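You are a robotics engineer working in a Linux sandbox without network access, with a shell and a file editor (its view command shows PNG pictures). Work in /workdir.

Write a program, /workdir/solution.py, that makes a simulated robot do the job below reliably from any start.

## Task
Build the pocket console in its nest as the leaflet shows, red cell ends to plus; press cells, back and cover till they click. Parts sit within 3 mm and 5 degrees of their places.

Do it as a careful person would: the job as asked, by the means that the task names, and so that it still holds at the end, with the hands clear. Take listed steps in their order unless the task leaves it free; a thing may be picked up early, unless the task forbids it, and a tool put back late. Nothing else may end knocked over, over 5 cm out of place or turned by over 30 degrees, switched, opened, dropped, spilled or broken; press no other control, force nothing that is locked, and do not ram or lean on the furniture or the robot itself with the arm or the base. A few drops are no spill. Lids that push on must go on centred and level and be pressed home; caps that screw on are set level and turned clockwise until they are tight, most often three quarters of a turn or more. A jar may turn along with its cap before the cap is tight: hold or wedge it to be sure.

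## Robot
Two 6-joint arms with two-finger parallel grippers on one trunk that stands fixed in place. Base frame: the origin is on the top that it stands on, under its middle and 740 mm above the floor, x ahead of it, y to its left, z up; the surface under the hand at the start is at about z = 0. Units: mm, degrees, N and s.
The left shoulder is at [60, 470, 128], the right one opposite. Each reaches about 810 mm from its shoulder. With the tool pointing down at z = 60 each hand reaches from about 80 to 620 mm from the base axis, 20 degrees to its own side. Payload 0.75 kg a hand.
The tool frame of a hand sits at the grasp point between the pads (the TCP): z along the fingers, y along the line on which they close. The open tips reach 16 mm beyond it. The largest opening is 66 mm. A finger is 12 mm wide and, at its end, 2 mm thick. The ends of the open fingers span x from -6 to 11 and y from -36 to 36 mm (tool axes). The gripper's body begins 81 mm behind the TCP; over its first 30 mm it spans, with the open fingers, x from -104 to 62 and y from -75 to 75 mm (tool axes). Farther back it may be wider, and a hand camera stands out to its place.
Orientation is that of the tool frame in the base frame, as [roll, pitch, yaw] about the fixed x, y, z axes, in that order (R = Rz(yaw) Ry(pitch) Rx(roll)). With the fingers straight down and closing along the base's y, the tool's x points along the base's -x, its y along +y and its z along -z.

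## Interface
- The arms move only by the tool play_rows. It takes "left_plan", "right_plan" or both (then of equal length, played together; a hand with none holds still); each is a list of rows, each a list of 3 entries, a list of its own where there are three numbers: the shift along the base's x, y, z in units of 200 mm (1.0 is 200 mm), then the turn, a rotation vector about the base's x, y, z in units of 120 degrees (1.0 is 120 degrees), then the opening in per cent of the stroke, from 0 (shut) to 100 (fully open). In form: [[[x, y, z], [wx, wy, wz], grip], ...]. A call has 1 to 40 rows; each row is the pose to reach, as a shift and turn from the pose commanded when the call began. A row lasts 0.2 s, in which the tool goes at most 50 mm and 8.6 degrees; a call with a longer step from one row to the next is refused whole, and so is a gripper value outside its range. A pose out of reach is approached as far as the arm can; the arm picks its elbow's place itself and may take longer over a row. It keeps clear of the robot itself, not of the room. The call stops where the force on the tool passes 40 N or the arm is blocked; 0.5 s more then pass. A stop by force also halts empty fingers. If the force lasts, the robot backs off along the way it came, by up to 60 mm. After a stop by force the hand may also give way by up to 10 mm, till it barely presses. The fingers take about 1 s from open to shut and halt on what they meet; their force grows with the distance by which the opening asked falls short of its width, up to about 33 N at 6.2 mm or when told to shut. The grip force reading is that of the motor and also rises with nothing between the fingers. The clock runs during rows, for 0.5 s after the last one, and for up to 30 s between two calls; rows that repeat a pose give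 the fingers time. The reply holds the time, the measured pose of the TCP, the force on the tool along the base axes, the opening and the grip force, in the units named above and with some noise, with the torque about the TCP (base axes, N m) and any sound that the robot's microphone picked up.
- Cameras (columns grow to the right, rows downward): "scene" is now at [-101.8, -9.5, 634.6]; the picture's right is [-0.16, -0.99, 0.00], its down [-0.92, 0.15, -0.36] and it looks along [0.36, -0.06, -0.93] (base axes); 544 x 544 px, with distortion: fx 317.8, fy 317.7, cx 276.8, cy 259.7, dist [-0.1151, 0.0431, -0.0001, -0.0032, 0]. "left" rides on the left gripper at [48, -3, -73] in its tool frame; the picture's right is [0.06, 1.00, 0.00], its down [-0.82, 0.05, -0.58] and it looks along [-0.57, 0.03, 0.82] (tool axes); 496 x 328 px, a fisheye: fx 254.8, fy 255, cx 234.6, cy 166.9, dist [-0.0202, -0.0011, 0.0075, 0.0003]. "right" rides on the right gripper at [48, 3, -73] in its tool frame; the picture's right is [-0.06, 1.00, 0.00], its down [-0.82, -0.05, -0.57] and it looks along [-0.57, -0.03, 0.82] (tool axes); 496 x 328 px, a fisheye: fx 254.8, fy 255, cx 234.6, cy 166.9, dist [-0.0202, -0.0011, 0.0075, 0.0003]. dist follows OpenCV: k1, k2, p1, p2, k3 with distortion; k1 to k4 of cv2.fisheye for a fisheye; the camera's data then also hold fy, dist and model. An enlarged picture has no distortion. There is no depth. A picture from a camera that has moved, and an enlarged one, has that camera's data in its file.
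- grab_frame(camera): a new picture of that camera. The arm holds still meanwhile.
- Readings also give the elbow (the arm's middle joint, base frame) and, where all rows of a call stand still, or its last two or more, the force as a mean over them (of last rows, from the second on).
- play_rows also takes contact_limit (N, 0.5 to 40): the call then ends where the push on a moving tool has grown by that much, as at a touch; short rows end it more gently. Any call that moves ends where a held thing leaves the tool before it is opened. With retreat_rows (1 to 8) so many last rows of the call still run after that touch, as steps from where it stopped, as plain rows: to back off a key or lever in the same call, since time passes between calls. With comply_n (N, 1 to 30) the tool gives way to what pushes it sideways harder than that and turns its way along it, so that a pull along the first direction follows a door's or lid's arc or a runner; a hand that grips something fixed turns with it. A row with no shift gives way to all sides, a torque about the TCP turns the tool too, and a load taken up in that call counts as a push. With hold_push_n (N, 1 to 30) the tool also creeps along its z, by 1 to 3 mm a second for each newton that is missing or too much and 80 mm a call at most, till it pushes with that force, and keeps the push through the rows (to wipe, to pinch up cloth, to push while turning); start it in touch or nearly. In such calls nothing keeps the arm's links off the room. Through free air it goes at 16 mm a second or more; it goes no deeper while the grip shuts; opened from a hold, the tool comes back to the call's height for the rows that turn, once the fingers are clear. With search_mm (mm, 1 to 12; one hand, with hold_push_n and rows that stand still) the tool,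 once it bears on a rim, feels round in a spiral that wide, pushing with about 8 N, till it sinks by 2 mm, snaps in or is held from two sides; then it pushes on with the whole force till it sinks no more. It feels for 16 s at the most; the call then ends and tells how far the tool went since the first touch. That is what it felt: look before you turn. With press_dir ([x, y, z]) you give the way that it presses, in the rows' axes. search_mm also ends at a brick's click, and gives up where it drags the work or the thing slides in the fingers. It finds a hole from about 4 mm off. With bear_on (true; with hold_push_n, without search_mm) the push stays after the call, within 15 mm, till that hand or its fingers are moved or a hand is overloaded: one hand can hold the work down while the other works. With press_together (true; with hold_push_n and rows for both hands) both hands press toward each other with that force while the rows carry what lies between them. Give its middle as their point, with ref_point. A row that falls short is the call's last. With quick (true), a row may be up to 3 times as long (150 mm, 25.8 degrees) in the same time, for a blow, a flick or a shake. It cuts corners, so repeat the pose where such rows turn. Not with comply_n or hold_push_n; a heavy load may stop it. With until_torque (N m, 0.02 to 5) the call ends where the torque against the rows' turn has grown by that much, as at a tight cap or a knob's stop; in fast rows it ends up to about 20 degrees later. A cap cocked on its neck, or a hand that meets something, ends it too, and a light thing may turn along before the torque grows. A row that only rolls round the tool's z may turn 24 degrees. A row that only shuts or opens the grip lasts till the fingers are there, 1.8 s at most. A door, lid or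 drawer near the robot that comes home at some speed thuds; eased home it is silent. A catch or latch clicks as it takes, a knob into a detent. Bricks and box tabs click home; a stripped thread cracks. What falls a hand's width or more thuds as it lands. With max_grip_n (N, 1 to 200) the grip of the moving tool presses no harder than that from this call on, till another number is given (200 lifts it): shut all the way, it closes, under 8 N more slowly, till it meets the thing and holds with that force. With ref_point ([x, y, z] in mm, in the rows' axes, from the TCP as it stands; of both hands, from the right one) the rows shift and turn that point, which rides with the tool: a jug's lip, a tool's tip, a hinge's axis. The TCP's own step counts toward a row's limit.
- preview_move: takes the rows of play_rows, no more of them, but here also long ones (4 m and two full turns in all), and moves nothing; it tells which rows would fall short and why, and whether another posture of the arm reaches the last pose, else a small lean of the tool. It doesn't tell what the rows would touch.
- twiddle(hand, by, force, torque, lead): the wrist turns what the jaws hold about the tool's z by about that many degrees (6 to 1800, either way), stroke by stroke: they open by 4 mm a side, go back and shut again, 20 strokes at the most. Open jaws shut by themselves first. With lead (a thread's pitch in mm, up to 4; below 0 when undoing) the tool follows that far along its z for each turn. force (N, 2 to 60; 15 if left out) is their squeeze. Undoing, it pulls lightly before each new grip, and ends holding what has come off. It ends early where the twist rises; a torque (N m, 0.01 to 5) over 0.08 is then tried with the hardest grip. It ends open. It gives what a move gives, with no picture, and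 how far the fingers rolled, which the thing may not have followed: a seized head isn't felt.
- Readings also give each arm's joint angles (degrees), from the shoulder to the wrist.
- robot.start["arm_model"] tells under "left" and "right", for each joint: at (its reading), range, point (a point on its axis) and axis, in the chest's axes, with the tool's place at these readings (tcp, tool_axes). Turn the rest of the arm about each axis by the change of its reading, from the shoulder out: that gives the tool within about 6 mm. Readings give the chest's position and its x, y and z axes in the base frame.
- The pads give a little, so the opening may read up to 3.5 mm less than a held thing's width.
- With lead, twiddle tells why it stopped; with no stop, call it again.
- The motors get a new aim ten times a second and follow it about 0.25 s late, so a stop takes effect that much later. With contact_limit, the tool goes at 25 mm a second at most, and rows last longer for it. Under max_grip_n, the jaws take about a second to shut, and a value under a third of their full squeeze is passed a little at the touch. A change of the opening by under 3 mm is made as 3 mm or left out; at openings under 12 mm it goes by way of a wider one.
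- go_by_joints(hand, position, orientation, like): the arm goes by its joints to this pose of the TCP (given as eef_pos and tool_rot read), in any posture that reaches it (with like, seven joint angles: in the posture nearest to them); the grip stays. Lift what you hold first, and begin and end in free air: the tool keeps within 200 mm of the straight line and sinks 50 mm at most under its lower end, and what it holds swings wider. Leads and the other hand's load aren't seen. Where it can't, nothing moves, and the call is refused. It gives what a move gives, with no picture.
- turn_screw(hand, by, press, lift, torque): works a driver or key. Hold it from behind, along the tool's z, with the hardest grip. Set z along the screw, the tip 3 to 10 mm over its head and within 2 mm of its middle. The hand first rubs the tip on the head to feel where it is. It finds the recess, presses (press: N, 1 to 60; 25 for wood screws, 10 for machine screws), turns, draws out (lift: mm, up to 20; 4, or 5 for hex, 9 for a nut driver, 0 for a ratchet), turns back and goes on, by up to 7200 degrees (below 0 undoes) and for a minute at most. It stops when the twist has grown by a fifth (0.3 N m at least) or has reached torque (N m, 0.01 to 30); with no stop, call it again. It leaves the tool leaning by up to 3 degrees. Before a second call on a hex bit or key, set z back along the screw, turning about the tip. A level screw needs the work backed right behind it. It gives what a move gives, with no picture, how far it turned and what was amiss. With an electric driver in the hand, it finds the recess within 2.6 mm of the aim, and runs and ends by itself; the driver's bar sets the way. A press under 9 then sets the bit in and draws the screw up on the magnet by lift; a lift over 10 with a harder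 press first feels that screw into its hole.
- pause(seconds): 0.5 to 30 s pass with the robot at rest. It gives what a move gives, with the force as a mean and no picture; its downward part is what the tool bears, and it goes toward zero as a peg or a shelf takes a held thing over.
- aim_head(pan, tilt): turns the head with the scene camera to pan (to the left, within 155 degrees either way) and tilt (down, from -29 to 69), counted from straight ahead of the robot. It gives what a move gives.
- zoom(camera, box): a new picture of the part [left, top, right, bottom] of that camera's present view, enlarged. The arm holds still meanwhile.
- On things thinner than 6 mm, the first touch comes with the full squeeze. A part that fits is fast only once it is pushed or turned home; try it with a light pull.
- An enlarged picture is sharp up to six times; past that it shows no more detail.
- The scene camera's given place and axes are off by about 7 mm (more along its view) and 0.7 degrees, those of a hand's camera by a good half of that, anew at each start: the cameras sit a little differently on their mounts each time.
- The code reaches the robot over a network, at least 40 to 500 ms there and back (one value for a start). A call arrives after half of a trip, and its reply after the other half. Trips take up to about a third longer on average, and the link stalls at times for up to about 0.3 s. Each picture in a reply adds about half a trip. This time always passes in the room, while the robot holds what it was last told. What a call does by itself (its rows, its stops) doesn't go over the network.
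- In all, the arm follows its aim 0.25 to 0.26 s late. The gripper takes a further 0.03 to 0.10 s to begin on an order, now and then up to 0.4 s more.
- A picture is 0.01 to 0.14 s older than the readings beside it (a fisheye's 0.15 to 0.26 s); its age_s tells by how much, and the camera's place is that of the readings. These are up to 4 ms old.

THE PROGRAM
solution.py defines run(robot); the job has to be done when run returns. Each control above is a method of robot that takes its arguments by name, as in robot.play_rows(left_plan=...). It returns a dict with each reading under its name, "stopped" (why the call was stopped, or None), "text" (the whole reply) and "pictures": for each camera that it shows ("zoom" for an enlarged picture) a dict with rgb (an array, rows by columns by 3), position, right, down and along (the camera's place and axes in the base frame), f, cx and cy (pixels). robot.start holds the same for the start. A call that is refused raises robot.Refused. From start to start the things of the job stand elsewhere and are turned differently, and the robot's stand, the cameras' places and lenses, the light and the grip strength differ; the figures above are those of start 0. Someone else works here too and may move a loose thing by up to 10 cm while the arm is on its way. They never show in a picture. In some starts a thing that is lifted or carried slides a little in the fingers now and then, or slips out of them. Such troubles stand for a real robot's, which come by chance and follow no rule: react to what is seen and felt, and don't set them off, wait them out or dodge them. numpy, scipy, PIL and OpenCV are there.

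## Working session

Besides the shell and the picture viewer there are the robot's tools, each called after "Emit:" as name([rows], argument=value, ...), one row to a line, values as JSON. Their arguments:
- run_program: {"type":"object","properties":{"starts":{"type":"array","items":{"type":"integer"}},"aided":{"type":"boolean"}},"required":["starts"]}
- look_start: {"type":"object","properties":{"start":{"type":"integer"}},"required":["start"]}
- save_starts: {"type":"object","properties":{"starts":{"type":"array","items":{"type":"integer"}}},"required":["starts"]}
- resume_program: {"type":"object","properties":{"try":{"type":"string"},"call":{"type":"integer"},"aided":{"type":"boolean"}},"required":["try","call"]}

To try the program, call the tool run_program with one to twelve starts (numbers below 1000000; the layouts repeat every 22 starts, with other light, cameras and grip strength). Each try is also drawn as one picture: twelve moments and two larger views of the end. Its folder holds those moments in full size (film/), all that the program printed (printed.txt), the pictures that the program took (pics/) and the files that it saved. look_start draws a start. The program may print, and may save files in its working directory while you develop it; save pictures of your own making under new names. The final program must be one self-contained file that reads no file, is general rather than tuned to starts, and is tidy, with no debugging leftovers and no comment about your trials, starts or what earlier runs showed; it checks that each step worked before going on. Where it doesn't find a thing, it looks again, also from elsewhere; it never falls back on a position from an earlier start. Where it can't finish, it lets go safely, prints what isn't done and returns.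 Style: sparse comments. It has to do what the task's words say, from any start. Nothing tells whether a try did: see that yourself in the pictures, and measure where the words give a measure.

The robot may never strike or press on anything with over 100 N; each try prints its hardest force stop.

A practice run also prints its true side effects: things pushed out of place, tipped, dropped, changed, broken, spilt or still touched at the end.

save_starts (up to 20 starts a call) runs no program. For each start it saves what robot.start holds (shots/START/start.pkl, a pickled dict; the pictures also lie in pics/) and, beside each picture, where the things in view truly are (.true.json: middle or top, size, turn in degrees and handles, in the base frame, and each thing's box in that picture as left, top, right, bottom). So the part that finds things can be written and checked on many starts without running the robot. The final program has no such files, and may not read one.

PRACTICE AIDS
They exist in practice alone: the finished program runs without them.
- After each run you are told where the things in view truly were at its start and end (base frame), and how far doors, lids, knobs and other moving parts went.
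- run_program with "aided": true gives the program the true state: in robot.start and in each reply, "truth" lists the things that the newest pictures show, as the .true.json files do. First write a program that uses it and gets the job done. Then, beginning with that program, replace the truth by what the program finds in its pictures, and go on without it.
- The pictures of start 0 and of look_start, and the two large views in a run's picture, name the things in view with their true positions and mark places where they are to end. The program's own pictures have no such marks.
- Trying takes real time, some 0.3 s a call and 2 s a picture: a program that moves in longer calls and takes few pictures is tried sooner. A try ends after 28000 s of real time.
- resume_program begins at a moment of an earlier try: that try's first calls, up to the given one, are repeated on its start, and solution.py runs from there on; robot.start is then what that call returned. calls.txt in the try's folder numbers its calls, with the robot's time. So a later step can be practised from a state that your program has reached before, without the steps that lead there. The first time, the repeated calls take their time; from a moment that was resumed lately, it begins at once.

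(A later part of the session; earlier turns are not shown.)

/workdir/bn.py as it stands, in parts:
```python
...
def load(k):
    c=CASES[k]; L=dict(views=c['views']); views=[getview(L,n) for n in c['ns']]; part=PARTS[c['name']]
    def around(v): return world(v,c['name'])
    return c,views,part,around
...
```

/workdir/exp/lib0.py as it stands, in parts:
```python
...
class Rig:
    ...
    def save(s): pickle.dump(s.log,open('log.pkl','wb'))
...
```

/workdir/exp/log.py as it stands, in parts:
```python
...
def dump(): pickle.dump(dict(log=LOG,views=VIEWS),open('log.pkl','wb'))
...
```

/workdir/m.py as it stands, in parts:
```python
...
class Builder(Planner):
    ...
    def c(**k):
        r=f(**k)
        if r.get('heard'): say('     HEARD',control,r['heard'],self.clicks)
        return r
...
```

Emit:
run_program(starts=[244,245,246,248,249,250,252,253,254,255,256,257])

```text
start 244: the program ran to its end; ended at 1485 s after 1344 calls; force stops 0; side effects: none; picture: runs/060_start244/film.png
truly, at the start (base frame, mm): screen module middle [192.0, -219.0, 14.0], turned -90.0 degrees; small speaker middle [44.0, -255.0, 9.0], turned -2.0 degrees; cross keycap middle [139.0, -193.0, 13.0], turned -163.0 degrees; shoulder keycap middle [90.0, -231.0, 15.0], turned -90.0 degrees; shoulder keycap middle [90.0, -295.0, 15.0], turned -90.0 degrees; round contact pad middle [194.0, -325.0, 13.0], turned -90.0 degrees; oval contact pad middle [138.0, -323.0, 13.0], turned -90.0 degrees; console main board middle [160.0, 186.0, 20.0], turned -92.0 degrees; small cell middle [100.0, 142.0, 14.0], turned -92.0 degrees; small cell middle [68.0, 143.0, 14.0], turned -92.0 degrees; console back middle [234.0, 183.0, 12.0], turned -92.0 degrees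; battery cover middle [88.0, 234.0, 15.0], turned -92.0 degrees; pocket console leaflet middle [430.0, -2.0, 133.0], turned -82.0 degrees; console face middle [170.0, -30.0, 29.0], turned -90.0 degrees; assembly nest middle [170.0, -30.0, 13.0], turned -90.0 degrees; orange t-shirt middle [299.0, -530.0, 30.0], its own corners (two of the hem, then the upper outer ends) [[221.0, -509.0, 2.0], [288.0, -559.0, 5.0], [286.0, -615.0, 1.0], [243.0, -441.0, 1.0]], the middle of its top edge [396.0, -555.0, 9.0], 18% lying open
truly, at the end (base frame, mm): console back middle [170.0, -29.0, 40.0], turned -90.0 degrees; battery cover middle [170.0, -29.0, 50.0], turned -90.0 degrees; key tray middle [140.0, -265.0, 15.0], turned -90.0 degrees; board tray middle [158.0, 186.0, 15.0], turned -92.0 degrees; yellow cloth middle [289.0, 487.0, 16.0], its own corners [[265.0, 555.0, 1.0], [214.0, 472.0, 1.0], [344.0, 367.0, 1.0], [384.0, 545.0, 1.0]], 34% lying open; orange t-shirt middle [299.0, -530.0, 30.0], its own corners (two of the hem, then the upper outer ends) [[221.0, -509.0, 2.0], [288.0, -559.0, 5.0], [286.0, -615.0, 1.0], [243.0, -441.0, 1.0]], the middle of its top edge [396.0, -555.0, 9.0], 18% lying open; console face middle [170.0, -29.0, 29.0], turned -90.0 degrees; assembly nest middle [170.0, -30.0, 13.0], turned -90.0 degrees; teal handheld middle [220.0, 660.0, 9.0], turned 0.0 degrees; pocket console leaflet middle [430.0, -2.0, 133.0], turned -82.0 degrees

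start 245: the program ran to its end; ended at 1589 s after 1504 calls; force stops 0; side effects: none; picture: runs/060_start245/film.png
truly, at the start (base frame, mm): screen module middle [195.0, -216.0, 14.0], turned -89.0 degrees; small speaker middle [110.0, -347.0, 8.0], turned 47.0 degrees; cross keycap middle [199.0, -276.0, 16.0], turned -89.0 degrees; round orange keycap middle [85.0, -186.0, 10.0], turned 4.0 degrees; round teal keycap middle [190.0, -160.0, 6.0], turned -10.0 degrees; shoulder keycap middle [93.0, -231.0, 15.0], turned -89.0 degrees; shoulder keycap middle [95.0, -295.0, 15.0], turned -89.0 degrees; round contact pad middle [200.0, -322.0, 13.0], turned -89.0 degrees; oval contact pad middle [144.0, -321.0, 13.0], turned -89.0 degrees; console main board middle [158.0, 196.0, 20.0], turned -83.0 degrees; small cell middle [107.0, 143.0, 14.0], turned -83.0 degrees; small cell middle [75.0, 139.0, 14.0], turned -83.0 degrees; console back middle [232.0, 206.0, 12.0], turned -83.0 degrees; battery cover middle [79.0, 232.0, 15.0], turned -83.0 degrees; pocket console leaflet middle [430.0, 23.0, 133.0], turned -85.0 degrees; console face middle [170.0, -30.0, 29.0], turned -90.0 degrees
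truly, at the end (base frame, mm): shoulder keycap middle [198.0, -81.0, 27.0], turned -91.0 degrees; console back middle [170.0, -29.0, 40.0], turned -90.0 degrees; battery cover middle [170.0, -29.0, 50.0], turned -90.0 degrees; key tray middle [144.0, -264.0, 15.0], turned -89.0 degrees; board tray middle [156.0, 196.0, 15.0], turned -83.0 degrees; yellow cloth middle [289.0, 487.0, 16.0], its own corners [[265.0, 555.0, 1.0], [214.0, 472.0, 1.0], [344.0, 367.0, 1.0], [384.0, 545.0, 1.0]], 34% lying open; orange t-shirt middle [299.0, -530.0, 30.0], its own corners (two of the hem, then the upper outer ends) [[221.0, -509.0, 2.0], [288.0, -559.0, 5.0], [286.0, -615.0, 1.0], [243.0, -441.0, 1.0]], the middle of its top edge [396.0, -555.0, 9.0], 18% lying open; console face middle [170.0, -29.0, 29.0], turned -90.0 degrees; assembly nest middle [170.0, -30.0, 13.0], turned -90.0 degrees; teal handheld middle [220.0, 660.0, 9.0], turned 0.0 degrees; pocket console leaflet middle [430.0, 23.0, 133.0], turned -85.0 degrees

start 246: the program ran to its end; ended at 1883 s after 1616 calls; force stops 0; side effects: none; picture: runs/060_start246/film.png
truly, at the start (base frame, mm): screen module middle [192.0, -219.0, 14.0], turned -90.0 degrees; small speaker middle [58.0, -172.0, 14.0], turned 23.0 degrees; cross keycap middle [98.0, -162.0, 10.0], turned -178.0 degrees; round orange keycap middle [239.0, -180.0, 6.0], turned 92.0 degrees; round teal keycap middle [195.0, -297.0, 10.0], turned 91.0 degrees; shoulder keycap middle [90.0, -231.0, 15.0], turned -90.0 degrees; shoulder keycap middle [90.0, -295.0, 15.0], turned -90.0 degrees; round contact pad middle [194.0, -325.0, 13.0], turned -90.0 degrees; oval contact pad middle [138.0, -323.0, 13.0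], turned -90.0 degrees; console main board middle [140.0, 185.0, 20.0], turned -93.0 degrees; small cell middle [80.0, 143.0, 14.0], turned -93.0 degrees; small cell middle [48.0, 145.0, 14.0], turned -93.0 degrees; console back middle [214.0, 181.0, 12.0], turned -93.0 degrees; battery cover middle [69.0, 236.0, 15.0], turned -93.0 degrees; pocket console leaflet middle [430.0, 20.0, 133.0], turned -87.0 degrees; console face middle [170.0, -30.0, 29.0], turned -90.0 degrees
truly, at the end (base frame, mm): console back middle [170.0, -29.0, 40.0], turned -90.0 degrees; battery cover middle [170.0, -29.0, 50.0], turned -90.0 degrees; key tray middle [140.0, -265.0, 15.0], turned -90.0 degrees; board tray middle [138.0, 186.0, 15.0], turned -93.0 degrees; yellow cloth middle [289.0, 487.0, 16.0], its own corners [[265.0, 555.0, 1.0], [214.0, 472.0, 1.0], [344.0, 367.0, 1.0], [384.0, 545.0, 1.0]], 34% lying open; orange t-shirt middle [299.0, -530.0, 30.0], its own corners (two of the hem, then the upper outer ends) [[221.0, -509.0, 2.0], [288.0, -559.0, 5.0], [286.0, -615.0, 1.0], [243.0, -441.0, 1.0]], the middle of its top edge [396.0, -555.0, 9.0], 18% lying open; console face middle [170.0, -29.0, 29.0], turned -90.0 degrees; assembly nest middle [170.0, -30.0, 13.0], turned -90.0 degrees; teal handheld middle [220.0, 660.0, 9.0], turned 0.0 degrees; pocket console leaflet middle [430.0, 20.0, 133.0], turned -87.0 degrees

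start 248: the program ran to its end; ended at 1625 s after 1312 calls; force stops 0; side effects: none; picture: runs/060_start248/film.png
truly, at the start (base frame, mm): screen module middle [192.0, -219.0, 14.0], turned -90.0 degrees; small speaker middle [61.0, -190.0, 11.0], turned -177.0 degrees; cross keycap middle [194.0, -279.0, 16.0], turned -90.0 degrees; round orange keycap middle [121.0, -217.0, 10.0], turned 68.0 degrees; round teal keycap middle [69.0, -335.0, 10.0], turned 149.0 degrees; shoulder keycap middle [90.0, -231.0, 15.0], turned -90.0 degrees; shoulder keycap middle [90.0, -295.0, 15.0], turned -90.0 degrees; round contact pad middle [194.0, -325.0, 13.0], turned -90.0 degrees; oval contact pad middle [138.0, -323.0, 13.0], turned -90.0 degrees; console main board middle [147.0, 196.0, 20.0], turned -81.0 degrees; small cell middle [97.0, 142.0, 14.0], turned -81.0 degrees; small cell middle [66.0, 137.0, 14.0], turned -81.0 degrees; console back middle [220.0, 208.0, 12.0], turned -81.0 degrees; battery cover middle [67.0, 230.0, 15.0], turned -81.0 degrees; pocket console leaflet middle [433.0, -83.0, 133.0], turned -81.0 degrees; console face middle [170.0, -30.0, 29.0], turned -90.0 degrees
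truly, at the end (base frame, mm): console back middle [169.0, -30.0, 40.0], turned -90.0 degrees; battery cover middle [169.0, -30.0, 50.0], turned -90.0 degrees; key tray middle [140.0, -265.0, 15.0], turned -90.0 degrees; board tray middle [145.0, 196.0, 15.0], turned -81.0 degrees; yellow cloth middle [290.0, 486.0, 16.0], its own corners [[265.0, 555.0, 1.0], [214.0, 472.0, 1.0], [344.0, 367.0, 1.0], [384.0, 545.0, 1.0]], 34% lying open; orange t-shirt middle [298.0, -530.0, 30.0], its own corners (two of the hem, then the upper outer ends) [[221.0, -510.0, 2.0], [288.0, -559.0, 5.0], [286.0, -616.0, 1.0], [243.0, -441.0, 1.0]], the middle of its top edge [396.0, -555.0, 9.0], 18% lying open; console face middle [169.0, -30.0, 29.0], turned -90.0 degrees; pocket console leaflet middle [433.0, -83.0, 133.0], turned -81.0 degrees; assembly nest middle [170.0, -30.0, 13.0], turned -90.0 degrees; teal handheld middle [220.0, 660.0, 9.0], turned 0.0 degrees

start 249: the program ran to its end; ended at 1679 s after 1298 calls; force stops 0; side effects: none; picture: runs/060_start249/film.png
truly, at the start (base frame, mm): screen module middle [192.0, -219.0, 14.0], turned -90.0 degrees; small speaker middle [111.0, -178.0, 12.0], turned 36.0 degrees; cross keycap middle [57.0, -213.0, 14.0], turned 53.0 degrees; round orange keycap middle [239.0, -187.0, 6.0], turned -69.0 degrees; round teal keycap middle [65.0, -290.0, 10.0], turned -79.0 degrees; shoulder keycap middle [90.0, -231.0, 15.0], turned -90.0 degrees; shoulder keycap middle [90.0, -295.0, 15.0], turned -90.0 degrees; round contact pad middle [194.0, -325.0, 13.0], turned -90.0 degrees; oval contact pad middle [138.0, -323.0, 13.0], turned -90.0 degrees; console main board middle [151.0, 212.0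, 20.0], turned -107.0 degrees; small cell middle [82.0, 185.0, 14.0], turned -107.0 degrees; small cell middle [52.0, 195.0, 14.0], turned -107.0 degrees; console back middle [227.0, 172.0, 12.0], turned 78.0 degrees; battery cover middle [94.0, 278.0, 15.0], turned -107.0 degrees; pocket console leaflet middle [426.0, -77.0, 133.0], turned -92.0 degrees; console face middle [170.0, -30.0, 29.0], turned -90.0 degrees
truly, at the end (base frame, mm): console back middle [170.0, -29.0, 40.0], turned -90.0 degrees; battery cover middle [170.0, -29.0, 50.0], turned -89.0 degrees; key tray middle [140.0, -265.0, 15.0], turned -90.0 degrees; board tray middle [149.0, 213.0, 15.0], turned -107.0 degrees; yellow cloth middle [289.0, 487.0, 16.0], its own corners [[265.0, 555.0, 1.0], [214.0, 472.0, 1.0], [344.0, 367.0, 1.0], [384.0, 545.0, 1.0]], 34% lying open; orange t-shirt middle [299.0, -530.0, 30.0], its own corners (two of the hem, then the upper outer ends) [[221.0, -509.0, 2.0], [288.0, -559.0, 5.0], [286.0, -615.0, 1.0], [243.0, -441.0, 1.0]], the middle of its top edge [396.0, -555.0, 9.0], 18% lying open; console face middle [170.0, -29.0, 29.0], turned -90.0 degrees; pocket console leaflet middle [426.0, -77.0, 133.0], turned -92.0 degrees; assembly nest middle [170.0, -30.0, 13.0], turned -90.0 degrees; teal handheld middle [220.0, 660.0, 9.0], turned 0.0 degrees

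start 250: the program ran to its end; ended at 1204 s after 1190 calls; force stops 0; side effects: none; picture: runs/060_start250/film.png
truly, at the start (base frame, mm): screen module middle [190.0, -220.0, 14.0], turned -91.0 degrees; small speaker middle [125.0, -177.0, 12.0], turned -76.0 degrees; cross keycap middle [121.0, -273.0, 10.0], turned -162.0 degrees; round orange keycap middle [87.0, -180.0, 10.0], turned 112.0 degrees; round teal keycap middle [61.0, -305.0, 10.0], turned -154.0 degrees; shoulder keycap middle [88.0, -230.0, 15.0], turned -91.0 degrees; shoulder keycap middle [87.0, -294.0, 15.0], turned -91.0 degrees; round contact pad middle [191.0, -326.0, 13.0], turned -91.0 degrees; oval contact pad middle [135.0, -323.0, 13.0], turned -91.0 degrees; console main board middle [137.0, 198.0, 20.0], turned -85.0 degrees; small cell middle [83.0, 147.0, 14.0], turned -85.0 degrees; small cell middle [51.0, 143.0, 14.0], turned -85.0 degrees; console back middle [210.0, 205.0, 12.0], turned -85.0 degrees; battery cover middle [59.0, 237.0, 15.0], turned -85.0 degrees; pocket console leaflet middle [417.0, -77.0, 133.0], turned -81.0 degrees; console face middle [170.0, -30.0, 29.0], turned -90.0 degrees
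truly, at the end (base frame, mm): console back middle [170.0, -30.0, 40.0], turned -90.0 degrees; battery cover middle [170.0, -30.0, 50.0], turned -90.0 degrees; key tray middle [138.0, -265.0, 15.0], turned -91.0 degrees; board tray middle [135.0, 198.0, 15.0], turned -85.0 degrees; yellow cloth middle [289.0, 487.0, 16.0], its own corners [[265.0, 555.0, 1.0], [214.0, 472.0, 1.0], [344.0, 367.0, 1.0], [384.0, 545.0, 1.0]], 34% lying open; orange t-shirt middle [299.0, -530.0, 30.0], its own corners (two of the hem, then the upper outer ends) [[221.0, -509.0, 2.0], [288.0, -559.0, 5.0], [286.0, -615.0, 1.0], [243.0, -441.0, 1.0]], the middle of its top edge [396.0, -555.0, 9.0], 18% lying open; pocket console leaflet middle [417.0, -77.0, 133.0], turned -81.0 degrees; console face middle [170.0, -30.0, 29.0], turned -90.0 degrees; assembly nest middle [170.0, -30.0, 13.0], turned -90.0 degrees; teal handheld middle [220.0, 660.0, 9.0], turned 0.0 degrees

start 252: the program ran to its end; ended at 1671 s after 1476 calls; force stops 0; side effects: none; picture: runs/060_start252/film.png
truly, at the start (base frame, mm): screen module middle [192.0, -219.0, 14.0], turned -90.0 degrees; small speaker middle [187.0, -275.0, 14.0], turned 29.0 degrees; cross keycap middle [141.0, -163.0, 11.0], turned 146.0 degrees; round orange keycap middle [74.0, -335.0, 10.0], turned 165.0 degrees; round teal keycap middle [72.0, -197.0, 10.0], turned 69.0 degrees; shoulder keycap middle [90.0, -231.0, 15.0], turned -90.0 degrees; shoulder keycap middle [90.0, -295.0, 15.0], turned -90.0 degrees; round contact pad middle [194.0, -325.0, 13.0], turned -90.0 degrees; oval contact pad middle [138.0, -323.0, 13.0], turned -90.0 degrees; console main board middle [138.0, 216.0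, 20.0], turned -68.0 degrees; small cell middle [101.0, 152.0, 14.0], turned -68.0 degrees; small cell middle [72.0, 140.0, 14.0], turned -68.0 degrees; console back middle [207.0, 243.0, 12.0], turned -68.0 degrees; battery cover middle [52.0, 231.0, 15.0], turned -68.0 degrees; yellow cloth middle [290.0, 486.0, 16.0], its own corners [[265.0, 555.0, 1.0], [214.0, 472.0, 1.0], [344.0, 367.0, 1.0], [384.0, 545.0, 1.0]], 34% lying open; teal handheld middle [220.0, 660.0, 9.0], turned 0.0 degrees
truly, at the end (base frame, mm): console back middle [169.0, -30.0, 40.0], turned -90.0 degrees; battery cover middle [169.0, -30.0, 50.0], turned -90.0 degrees; key tray middle [140.0, -265.0, 15.0], turned -90.0 degrees; board tray middle [136.0, 215.0, 15.0], turned -68.0 degrees; yellow cloth middle [290.0, 486.0, 16.0], its own corners [[265.0, 555.0, 1.0], [214.0, 472.0, 1.0], [344.0, 367.0, 1.0], [384.0, 545.0, 1.0]], 34% lying open; orange t-shirt middle [298.0, -530.0, 30.0], its own corners (two of the hem, then the upper outer ends) [[221.0, -510.0, 2.0], [288.0, -559.0, 5.0], [286.0, -616.0, 1.0], [243.0, -441.0, 1.0]], the middle of its top edge [396.0, -555.0, 9.0], 18% lying open; console face middle [169.0, -30.0, 29.0], turned -90.0 degrees; pocket console leaflet middle [430.0, -92.0, 133.0], turned -93.0 degrees; assembly nest middle [170.0, -30.0, 13.0], turned -90.0 degrees; teal handheld middle [220.0, 660.0, 9.0], turned 0.0 degrees

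start 253: the program ran to its end; ended at 1552 s after 1481 calls; force stops 0; side effects: none; picture: runs/060_start253/film.png
truly, at the start (base frame, mm): screen module middle [192.0, -169.0, 14.0], turned -90.0 degrees; small speaker middle [43.0, -121.0, 9.0], turned 129.0 degrees; cross keycap middle [92.0, -317.0, 11.0], turned -175.0 degrees; shoulder keycap middle [90.0, -181.0, 15.0], turned -90.0 degrees; shoulder keycap middle [90.0, -245.0, 15.0], turned -90.0 degrees; round contact pad middle [194.0, -275.0, 13.0], turned -90.0 degrees; oval contact pad middle [138.0, -273.0, 13.0], turned -90.0 degrees; console main board middle [145.0, 248.0, 20.0], turned -95.0 degrees; small cell middle [83.0, 207.0, 14.0], turned -95.0 degrees; small cell middle [51.0, 210.0, 14.0], turned -95.0 degrees; console back middle [219.0, 242.0, 12.0], turned -95.0 degrees; battery cover middle [75.0, 300.0, 15.0], turned -95.0 degrees; pocket console leaflet middle [414.0, -60.0, 133.0], turned -92.0 degrees; console face middle [170.0, 20.0, 29.0], turned -90.0 degrees; key tray middle [140.0, -215.0, 15.0], turned -90.0 degrees; assembly nest middle [170.0, 20.0, 13.0], turned -90.0 degrees
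truly, at the end (base frame, mm): console back middle [169.0, 21.0, 40.0], turned -90.0 degrees; battery cover middle [169.0, 21.0, 50.0], turned -90.0 degrees; board tray middle [143.0, 249.0, 15.0], turned -95.0 degrees; key tray middle [140.0, -215.0, 15.0], turned -90.0 degrees; orange t-shirt middle [299.0, -480.0, 30.0], its own corners (two of the hem, then the upper outer ends) [[221.0, -459.0, 2.0], [288.0, -509.0, 5.0], [286.0, -565.0, 1.0], [243.0, -391.0, 1.0]], the middle of its top edge [396.0, -505.0, 9.0], 18% lying open; yellow cloth middle [289.0, 537.0, 16.0], its own corners [[265.0, 605.0, 1.0], [214.0, 522.0, 1.0], [344.0, 417.0, 1.0], [384.0, 595.0, 1.0]], 34% lying open; console face middle [169.0, 21.0, 29.0], turned -90.0 degrees; pocket console leaflet middle [414.0, -60.0, 133.0], turned -92.0 degrees; assembly nest middle [170.0, 20.0, 13.0], turned -90.0 degrees; teal handheld middle [220.0, 710.0, 9.0], turned 0.0 degrees

start 254: the program ran to its end; ended at 1562 s after 1403 calls; force stops 0; side effects: none; picture: runs/060_start254/film.png
truly, at the start (base frame, mm): screen module middle [192.0, -219.0, 14.0], turned -90.0 degrees; small speaker middle [62.0, -339.0, 11.0], turned -168.0 degrees; cross keycap middle [128.0, -251.0, 14.0], turned -112.0 degrees; round orange keycap middle [206.0, -181.0, 10.0], turned -90.0 degrees; shoulder keycap middle [90.0, -231.0, 15.0], turned -90.0 degrees; shoulder keycap middle [90.0, -295.0, 15.0], turned -90.0 degrees; round contact pad middle [194.0, -325.0, 13.0], turned -90.0 degrees; oval contact pad middle [138.0, -323.0, 13.0], turned -90.0 degrees; console main board middle [160.0, 216.0, 20.0], turned -101.0 degrees; small cell middle [95.0, 181.0, 14.0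], turned -101.0 degrees; small cell middle [63.0, 187.0, 14.0], turned -101.0 degrees; console back middle [233.0, 202.0, 12.0], turned -101.0 degrees; battery cover middle [96.0, 274.0, 15.0], turned -101.0 degrees; pocket console leaflet middle [415.0, -142.0, 133.0], turned -77.0 degrees; console face middle [170.0, -30.0, 29.0], turned -90.0 degrees; assembly nest middle [170.0, -30.0, 13.0], turned -90.0 degrees
truly, at the end (base frame, mm): console back middle [170.0, -30.0, 40.0], turned -90.0 degrees; battery cover middle [170.0, -30.0, 50.0], turned -90.0 degrees; key tray middle [140.0, -265.0, 15.0], turned -90.0 degrees; board tray middle [158.0, 216.0, 15.0], turned -101.0 degrees; yellow cloth middle [290.0, 486.0, 16.0], its own corners [[265.0, 555.0, 1.0], [214.0, 472.0, 1.0], [344.0, 367.0, 1.0], [384.0, 545.0, 1.0]], 34% lying open; orange t-shirt middle [298.0, -530.0, 30.0], its own corners (two of the hem, then the upper outer ends) [[221.0, -510.0, 2.0], [288.0, -559.0, 5.0], [286.0, -616.0, 1.0], [243.0, -441.0, 1.0]], the middle of its top edge [396.0, -555.0, 9.0], 18% lying open; pocket console leaflet middle [415.0, -142.0, 133.0], turned -77.0 degrees; console face middle [170.0, -30.0, 29.0], turned -90.0 degrees; assembly nest middle [170.0, -30.0, 13.0], turned -90.0 degrees; teal handheld middle [220.0, 660.0, 9.0], turned 0.0 degrees

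start 255: the program ran to its end; ended at 1502 s after 1296 calls; force stops 0; side effects: none; picture: runs/060_start255/film.png
truly, at the start (base frame, mm): screen module middle [178.0, -218.0, 14.0], turned -87.0 degrees; small speaker middle [52.0, -194.0, 8.0], turned 113.0 degrees; cross keycap middle [111.0, -179.0, 14.0], turned 145.0 degrees; round orange keycap middle [126.0, -248.0, 16.0], turned -87.0 degrees; round teal keycap middle [181.0, -297.0, 10.0], turned 2.0 degrees; shoulder keycap middle [76.0, -235.0, 15.0], turned -87.0 degrees; shoulder keycap middle [80.0, -299.0, 15.0], turned -87.0 degrees; round contact pad middle [186.0, -323.0, 13.0], turned -87.0 degrees; oval contact pad middle [130.0, -324.0, 13.0], turned -87.0 degrees; console main board middle [150.0, 211.0, 20.0], turned -111.0 degrees; small cell middle [80.0, 189.0, 14.0], turned -111.0 degrees; small cell middle [50.0, 200.0, 14.0], turned -111.0 degrees; console back middle [219.0, 184.0, 12.0], turned -111.0 degrees; battery cover middle [98.0, 280.0, 15.0], turned -111.0 degrees; pocket console leaflet middle [426.0, -29.0, 133.0], turned -93.0 degrees; console face middle [170.0, -30.0, 29.0], turned -90.0 degrees
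truly, at the end (base frame, mm): console back middle [170.0, -29.0, 40.0], turned -90.0 degrees; battery cover middle [170.0, -29.0, 50.0], turned -90.0 degrees; key tray middle [129.0, -266.0, 15.0], turned -87.0 degrees; board tray middle [149.0, 211.0, 15.0], turned -111.0 degrees; yellow cloth middle [289.0, 487.0, 16.0], its own corners [[265.0, 555.0, 1.0], [214.0, 472.0, 1.0], [344.0, 367.0, 1.0], [384.0, 545.0, 1.0]], 34% lying open; orange t-shirt middle [299.0, -530.0, 30.0], its own corners (two of the hem, then the upper outer ends) [[221.0, -509.0, 2.0], [288.0, -559.0, 5.0], [286.0, -615.0, 1.0], [243.0, -441.0, 1.0]], the middle of its top edge [396.0, -555.0, 9.0], 18% lying open; console face middle [170.0, -29.0, 29.0], turned -90.0 degrees; assembly nest middle [170.0, -30.0, 13.0], turned -90.0 degrees; teal handheld middle [220.0, 660.0, 9.0], turned 0.0 degrees; pocket console leaflet middle [426.0, -29.0, 133.0], turned -93.0 degrees

start 256: the program ran to its end; ended at 1917 s after 1336 calls; force stops 0; side effects: none; picture: runs/060_start256/film.png
truly, at the start (base frame, mm): screen module middle [192.0, -219.0, 14.0], turned -90.0 degrees; small speaker middle [141.0, -282.0, 14.0], turned -88.0 degrees; cross keycap middle [77.0, -186.0, 10.0], turned -63.0 degrees; round orange keycap middle [61.0, -337.0, 10.0], turned 176.0 degrees; round teal keycap middle [44.0, -250.0, 6.0], turned -85.0 degrees; shoulder keycap middle [90.0, -231.0, 15.0], turned -90.0 degrees; shoulder keycap middle [90.0, -295.0, 15.0], turned -90.0 degrees; round contact pad middle [194.0, -325.0, 13.0], turned -90.0 degrees; oval contact pad middle [138.0, -323.0, 13.0], turned -90.0 degrees; console main board middle [147.0, 205.0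, 20.0], turned -103.0 degrees; small cell middle [80.0, 173.0, 14.0], turned -103.0 degrees; small cell middle [49.0, 180.0, 14.0], turned -103.0 degrees; console back middle [219.0, 189.0, 12.0], turned -103.0 degrees; battery cover middle [85.0, 266.0, 15.0], turned -103.0 degrees; yellow cloth middle [290.0, 486.0, 16.0], its own corners [[265.0, 555.0, 1.0], [214.0, 472.0, 1.0], [344.0, 367.0, 1.0], [384.0, 545.0, 1.0]], 34% lying open; teal handheld middle [220.0, 660.0, 9.0], turned 0.0 degrees
truly, at the end (base frame, mm): console back middle [170.0, -30.0, 40.0], turned -90.0 degrees; battery cover middle [170.0, -30.0, 50.0], turned -90.0 degrees; key tray middle [140.0, -265.0, 15.0], turned -90.0 degrees; board tray middle [145.0, 205.0, 15.0], turned -103.0 degrees; yellow cloth middle [290.0, 486.0, 16.0], its own corners [[265.0, 555.0, 1.0], [214.0, 472.0, 1.0], [344.0, 367.0, 1.0], [384.0, 545.0, 1.0]], 34% lying open; orange t-shirt middle [298.0, -530.0, 30.0], its own corners (two of the hem, then the upper outer ends) [[221.0, -510.0, 2.0], [288.0, -559.0, 5.0], [286.0, -616.0, 1.0], [243.0, -441.0, 1.0]], the middle of its top edge [396.0, -555.0, 9.0], 18% lying open; console face middle [170.0, -30.0, 29.0], turned -90.0 degrees; assembly nest middle [170.0, -30.0, 13.0], turned -90.0 degrees; teal handheld middle [220.0, 660.0, 9.0], turned 0.0 degrees; pocket console leaflet middle [416.0, 22.0, 133.0], turned -93.0 degrees

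start 257: the program ran to its end; ended at 1489 s after 1330 calls; force stops 1, the hardest at 40 N; side effects: none; picture: runs/060_start257/film.png
truly, at the start (base frame, mm): screen module middle [192.0, -219.0, 14.0], turned -90.0 degrees; small speaker middle [31.0, -193.0, 4.0], turned 9.0 degrees; cross keycap middle [194.0, -279.0, 16.0], turned -90.0 degrees; round orange keycap middle [161.0, -278.0, 10.0], turned 27.0 degrees; round teal keycap middle [133.0, -179.0, 10.0], turned -44.0 degrees; shoulder keycap middle [90.0, -231.0, 15.0], turned -90.0 degrees; shoulder keycap middle [90.0, -295.0, 15.0], turned -90.0 degrees; round contact pad middle [194.0, -325.0, 13.0], turned -90.0 degrees; oval contact pad middle [138.0, -323.0, 13.0], turned -90.0 degrees; console main board middle [131.0, 191.0, 20.0], turned -85.0 degrees; small cell middle [77.0, 140.0, 14.0], turned -85.0 degrees; small cell middle [45.0, 138.0, 14.0], turned -85.0 degrees; console back middle [204.0, 197.0, 12.0], turned -85.0 degrees; battery cover middle [53.0, 231.0, 15.0], turned -85.0 degrees; pocket console leaflet middle [419.0, -68.0, 133.0], turned -79.0 degrees; console face middle [170.0, -30.0, 29.0], turned -90.0 degrees
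truly, at the end (base frame, mm): console back middle [170.0, -30.0, 40.0], turned -90.0 degrees; battery cover middle [170.0, -30.0, 50.0], turned -90.0 degrees; key tray middle [140.0, -263.0, 15.0], turned -90.0 degrees; board tray middle [129.0, 191.0, 15.0], turned -85.0 degrees; yellow cloth middle [289.0, 487.0, 16.0], its own corners [[265.0, 555.0, 1.0], [214.0, 472.0, 1.0], [344.0, 367.0, 1.0], [384.0, 545.0, 1.0]], 34% lying open; orange t-shirt middle [299.0, -530.0, 30.0], its own corners (two of the hem, then the upper outer ends) [[221.0, -509.0, 2.0], [288.0, -559.0, 5.0], [286.0, -615.0, 1.0], [243.0, -441.0, 1.0]], the middle of its top edge [396.0, -555.0, 9.0], 18% lying open; pocket console leaflet middle [419.0, -68.0, 133.0], turned -79.0 degrees; console face middle [170.0, -30.0, 29.0], turned -90.0 degrees; assembly nest middle [170.0, -30.0, 13.0], turned -90.0 degrees; teal handheld middle [220.0, 660.0, 9.0], turned 0.0 degrees
```

```bash
cd /workdir; cmp solution.py runs/060_start244/solution.py && echo same; for d in runs/060_*; do echo "$d printed: $(wc -c < $d/printed.txt)"; done; ls runs/060_start244/pics | grep png | sort -n | grep -n left | head -14 | paste -s; cat runs/060_start244/pics/$(ls runs/060_start244/pics | grep left.json | sort -n | sed -n 5p)
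```

```text
same
runs/060_start244 printed: 0
runs/060_start245 printed: 0
runs/060_start246 printed: 0
runs/060_start248 printed: 0
runs/060_start249 printed: 0
runs/060_start250 printed: 0
runs/060_start252 printed: 0
runs/060_start253 printed: 0
runs/060_start254 printed: 0
runs/060_start255 printed: 0
runs/060_start256 printed: 0
runs/060_start257 printed: 0
1:000_left.png	204:947_left.png	205:951_left.png	206:955_left.png	207:959_left.png	208:964_left.png	209:965_left.png	210:976_left.png	211:982_left.png	212:986_left.png	213:990_left.png	214:991_left.png	215:999_left.png	216:1015_left.png
{"position": [82.1, -30.9, 144.7], "right": [-0.0705, 0.9975, -0.0085], "down": [0.7271, 0.0572, 0.6842], "along": [0.6829, 0.0421, -0.7293], "f": 254.8, "cx": 234.6, "cy": 166.9, "fy": 255.0, "dist": [-0.0202, -0.0011, 0.0075, 0.0003], "model": "fisheye", "age_s": 0.218}
```

```bash
cd /workdir && cat > sheet60.py <<'E'
import glob,os,json,sys,numpy as np,cv2
from PIL import Image,ImageDraw
def topdown(f,c,z,half=(42,84),s=3):
    m=json.load(open(f[:-3]+'json')); im=np.array(Image.open(f).convert('RGB'))
    ys,xs=np.meshgrid(np.arange(half[1],-half[1],-1/s),np.arange(half[0],-half[0],-1/s))
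    P=np.stack([c[0]+xs,c[1]+ys,np.full_like(xs,z)],-1)-m['position']
    u,v,w=(P@np.array(m[k]) for k in('right','down','along')); a,b=u/w,v/w
    if m.get('model')=='fisheye':
        r=np.hypot(a,b); t=np.arctan(r); k=m['dist']; td=t*(1+k[0]*t**2+k[1]*t**4+k[2]*t**6+k[3]*t**8); a,b=a*td/r,b*td/r
    return cv2.remap(im,(m['f']*a+m['cx']).astype('f4'),(m.get('fy',m['f'])*b+m['cy']).astype('f4'),cv2.INTER_CUBIC)
runs=sorted(glob.glob('runs/060_*')); num=lambda f:int(os.path.basename(f).split('_')[0])
W=Image.new('RGB',(3*504,4*252))
for i,r in enumerate(runs):
    L=sorted(glob.glob(r+'/pics/*_left.png'),key=num)[1:8]; c=(170,20 if r.endswith('253') else -30)
    def d(f):
        m=json.load(open(f[:-3]+'json')); v=np.array([*c,20])-m['position']; return np.linalg.norm(v)*(2-np.dot(v/np.linalg.norm(v),m['along']))**4/(-v[2]/np.linalg.norm(v))
    f=min(L,key=d); im=Image.fromarray(topdown(f,c,22)); ImageDraw.Draw(im).text((4,2),r[-3:]+' '+os.path.basename(f),fill=(255,255,0)); W.paste(im,((i%3)*504,(i//3)*252))
W.save('v/a.png')
W=Image.new('RGB',(6*260,2*260))
for i,r in enumerate(runs):
    fs=sorted(glob.glob(r+'/pics/*_zoom.png'),key=num); best=None
    for f in fs[-12:]:
        a=np.array(Image.open(f).convert('RGB')).astype(int); red=((a[...,0]>1.9*a[...,1])&(a[...,0]>1.9*a[...,2])&(a[...,0]>100)).mean()
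        pur=((a[...,2]>1.3*a[...,1])&(a[...,0]>1.05*a[...,1])).mean()
        if red>0.001 and pur>0.06: best=f
    if best:
        im=Image.open(best).convert('RGB'); im.thumbnail((260,260)); ImageDraw.Draw(im).text((4,2),r[-3:]+' '+os.path.basename(best),fill=(255,255,0)); W.paste(im,((i%6)*260,(i//6)*260))
W.save('v/b.png')
E
python sheet60.py
```

```text
(no output)
```

View /workdir/v/a.png

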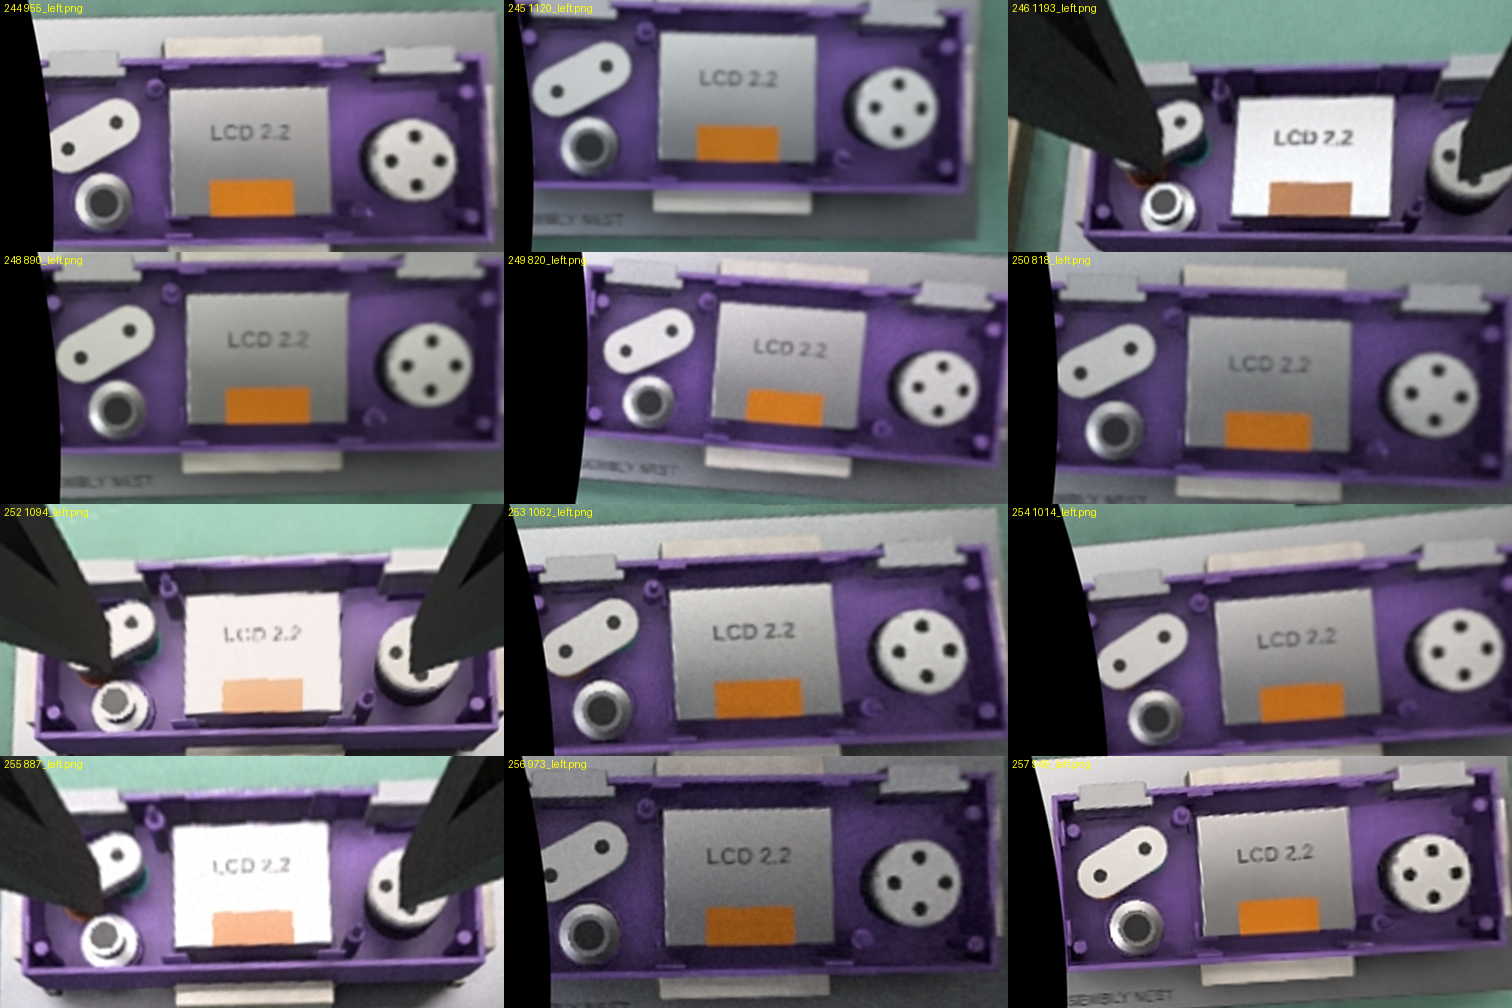

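View /workdir/v/b.png

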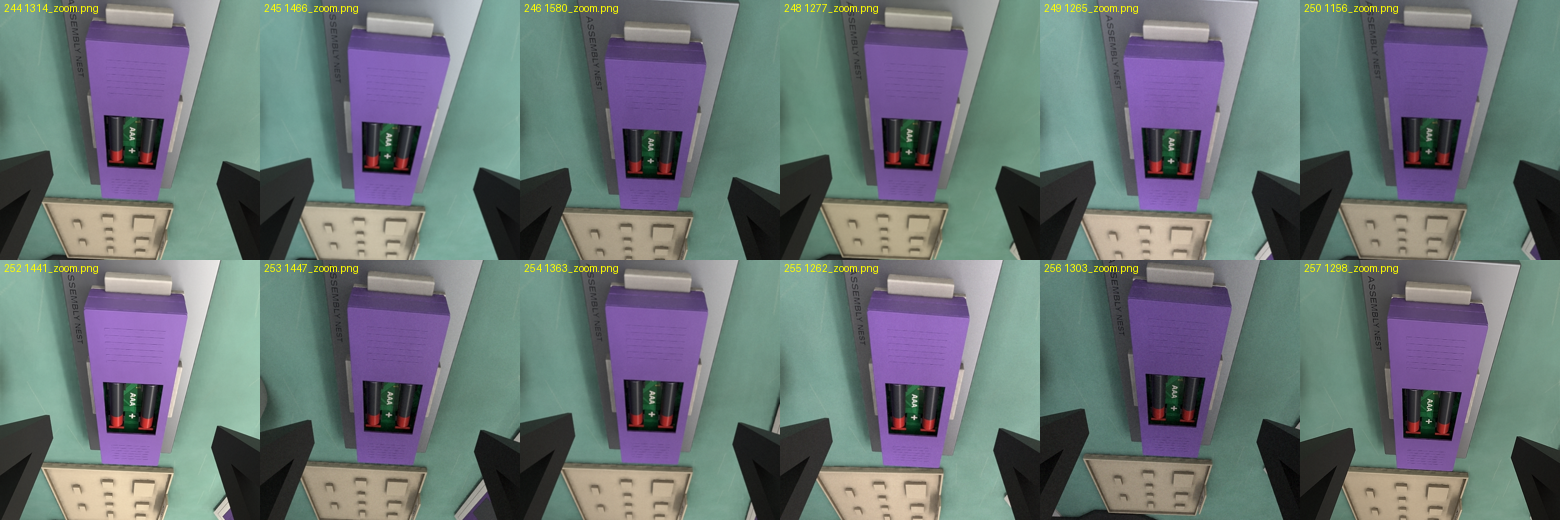

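```bash
cd /workdir && cat > mishap.py <<'E'
import glob,os,json,numpy as np
from PIL import Image,ImageDraw
num=lambda f:int(os.path.basename(f).split('_')[0]); ev=[]
for r in sorted(glob.glob('runs/060_*')):
    fs=sorted(glob.glob(r+'/pics/*.png'),key=num); M=[json.load(open(f[:-3]+'json')) for f in fs]
    head=[m['position'][2]>500 for m in M]
    first=next(i for i,f in enumerate(fs) if not head[i] and num(f)>0 and M[i]['position'][2]<115)
    k=[i for i in range(first,len(fs)) if head[i] and not head[i-1]]
    print(r[-3:],[(num(fs[i-1]),num(fs[i]),int(M[i-1]['position'][2])) for i in k])
    ev+=[(r[-3:],fs[i-2],fs[i-1],fs[i]) for i in k]
print(len(ev)); json.dump(ev,open('v/ev.json','w'))
E
python mishap.py
```

```text
244 [(69, 74, 95), (97, 101, 85), (125, 129, 109), (361, 369, 131), (377, 380, 123)]
245 [(68, 73, 95), (96, 100, 88), (123, 127, 81), (289, 307, 125)]
246 [(69, 74, 99), (99, 103, 80), (127, 132, 84)]
248 [(69, 74, 105), (98, 102, 83), (133, 138, 106)]
249 [(69, 74, 96), (97, 101, 85), (126, 131, 85), (1078, 1086, 121)]
250 [(67, 72, 98), (94, 99, 85), (123, 129, 87)]
252 [(69, 74, 104), (102, 108, 109), (130, 134, 88), (413, 433, 137), (532, 550, 130)]
253 [(70, 76, 93), (99, 103, 84), (126, 130, 91), (477, 497, 123)]
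254 [(70, 75, 95), (98, 103, 83), (125, 129, 86)]
255 [(69, 74, 96), (97, 102, 91), (127, 133, 85)]
256 [(69, 74, 94), (98, 103, 83), (127, 131, 78)]
257 [(69, 74, 101), (98, 103, 83), (125, 129, 89)]
43
```

```bash
cd /workdir && python - <<'E'
import glob,os,json
from PIL import Image,ImageDraw
num=lambda f:int(os.path.basename(f).split('_')[0])
ev=[(244,361),(244,377),(245,289),(249,1078),(252,413),(252,532),(253,477)]
W=Image.new('RGB',(7*220,7*190))
for j,(s,n) in enumerate(ev):
    fs=sorted(glob.glob(f'runs/060_start{s}/pics/*.png'),key=num); i=[num(f) for f in fs].index(n)
    for c,f in enumerate(fs[i-3:i+4]):
        im=Image.open(f).convert('RGB'); im.thumbnail((220,190)); ImageDraw.Draw(im).text((3,2),f'{s} '+os.path.basename(f)[:-4],fill=(255,255,0)); W.paste(im,(c*220,j*190))
W.save('v/a.png')
E
```

```text
(no output)
```

View /workdir/v/a.png

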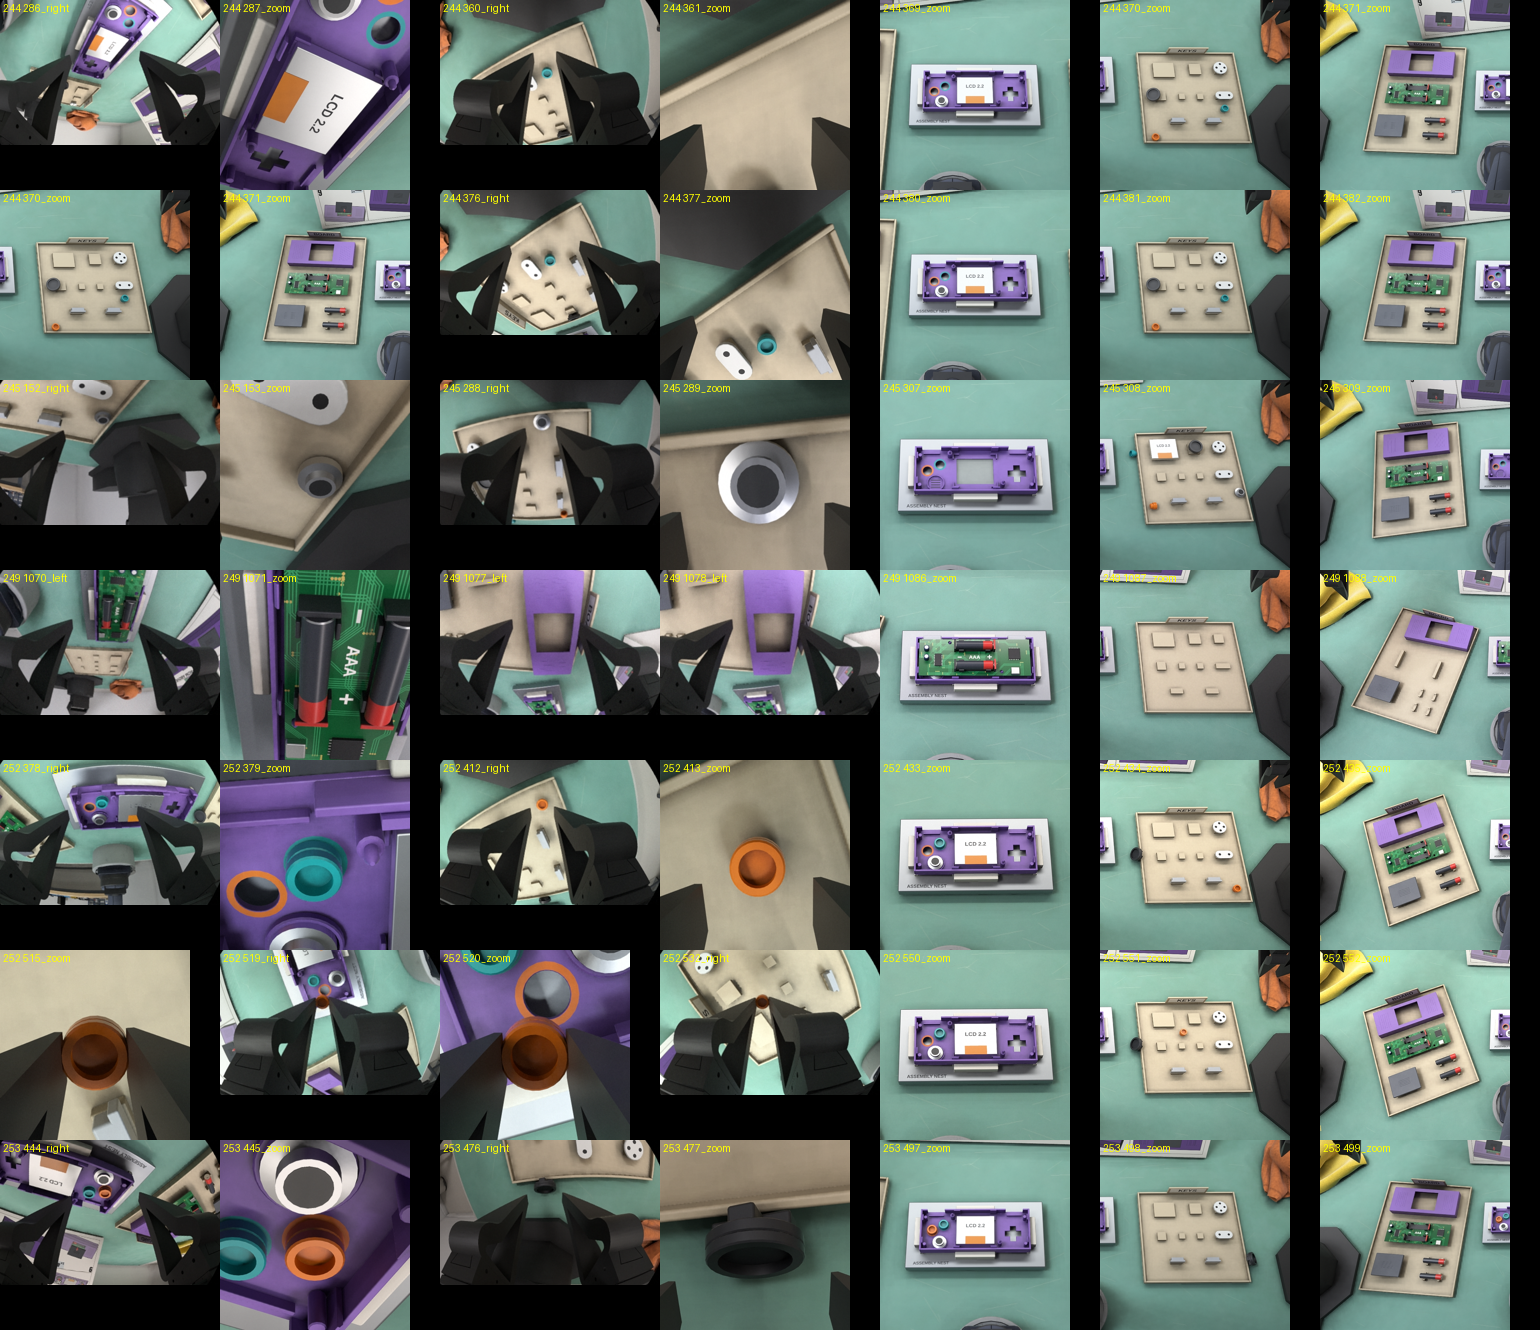

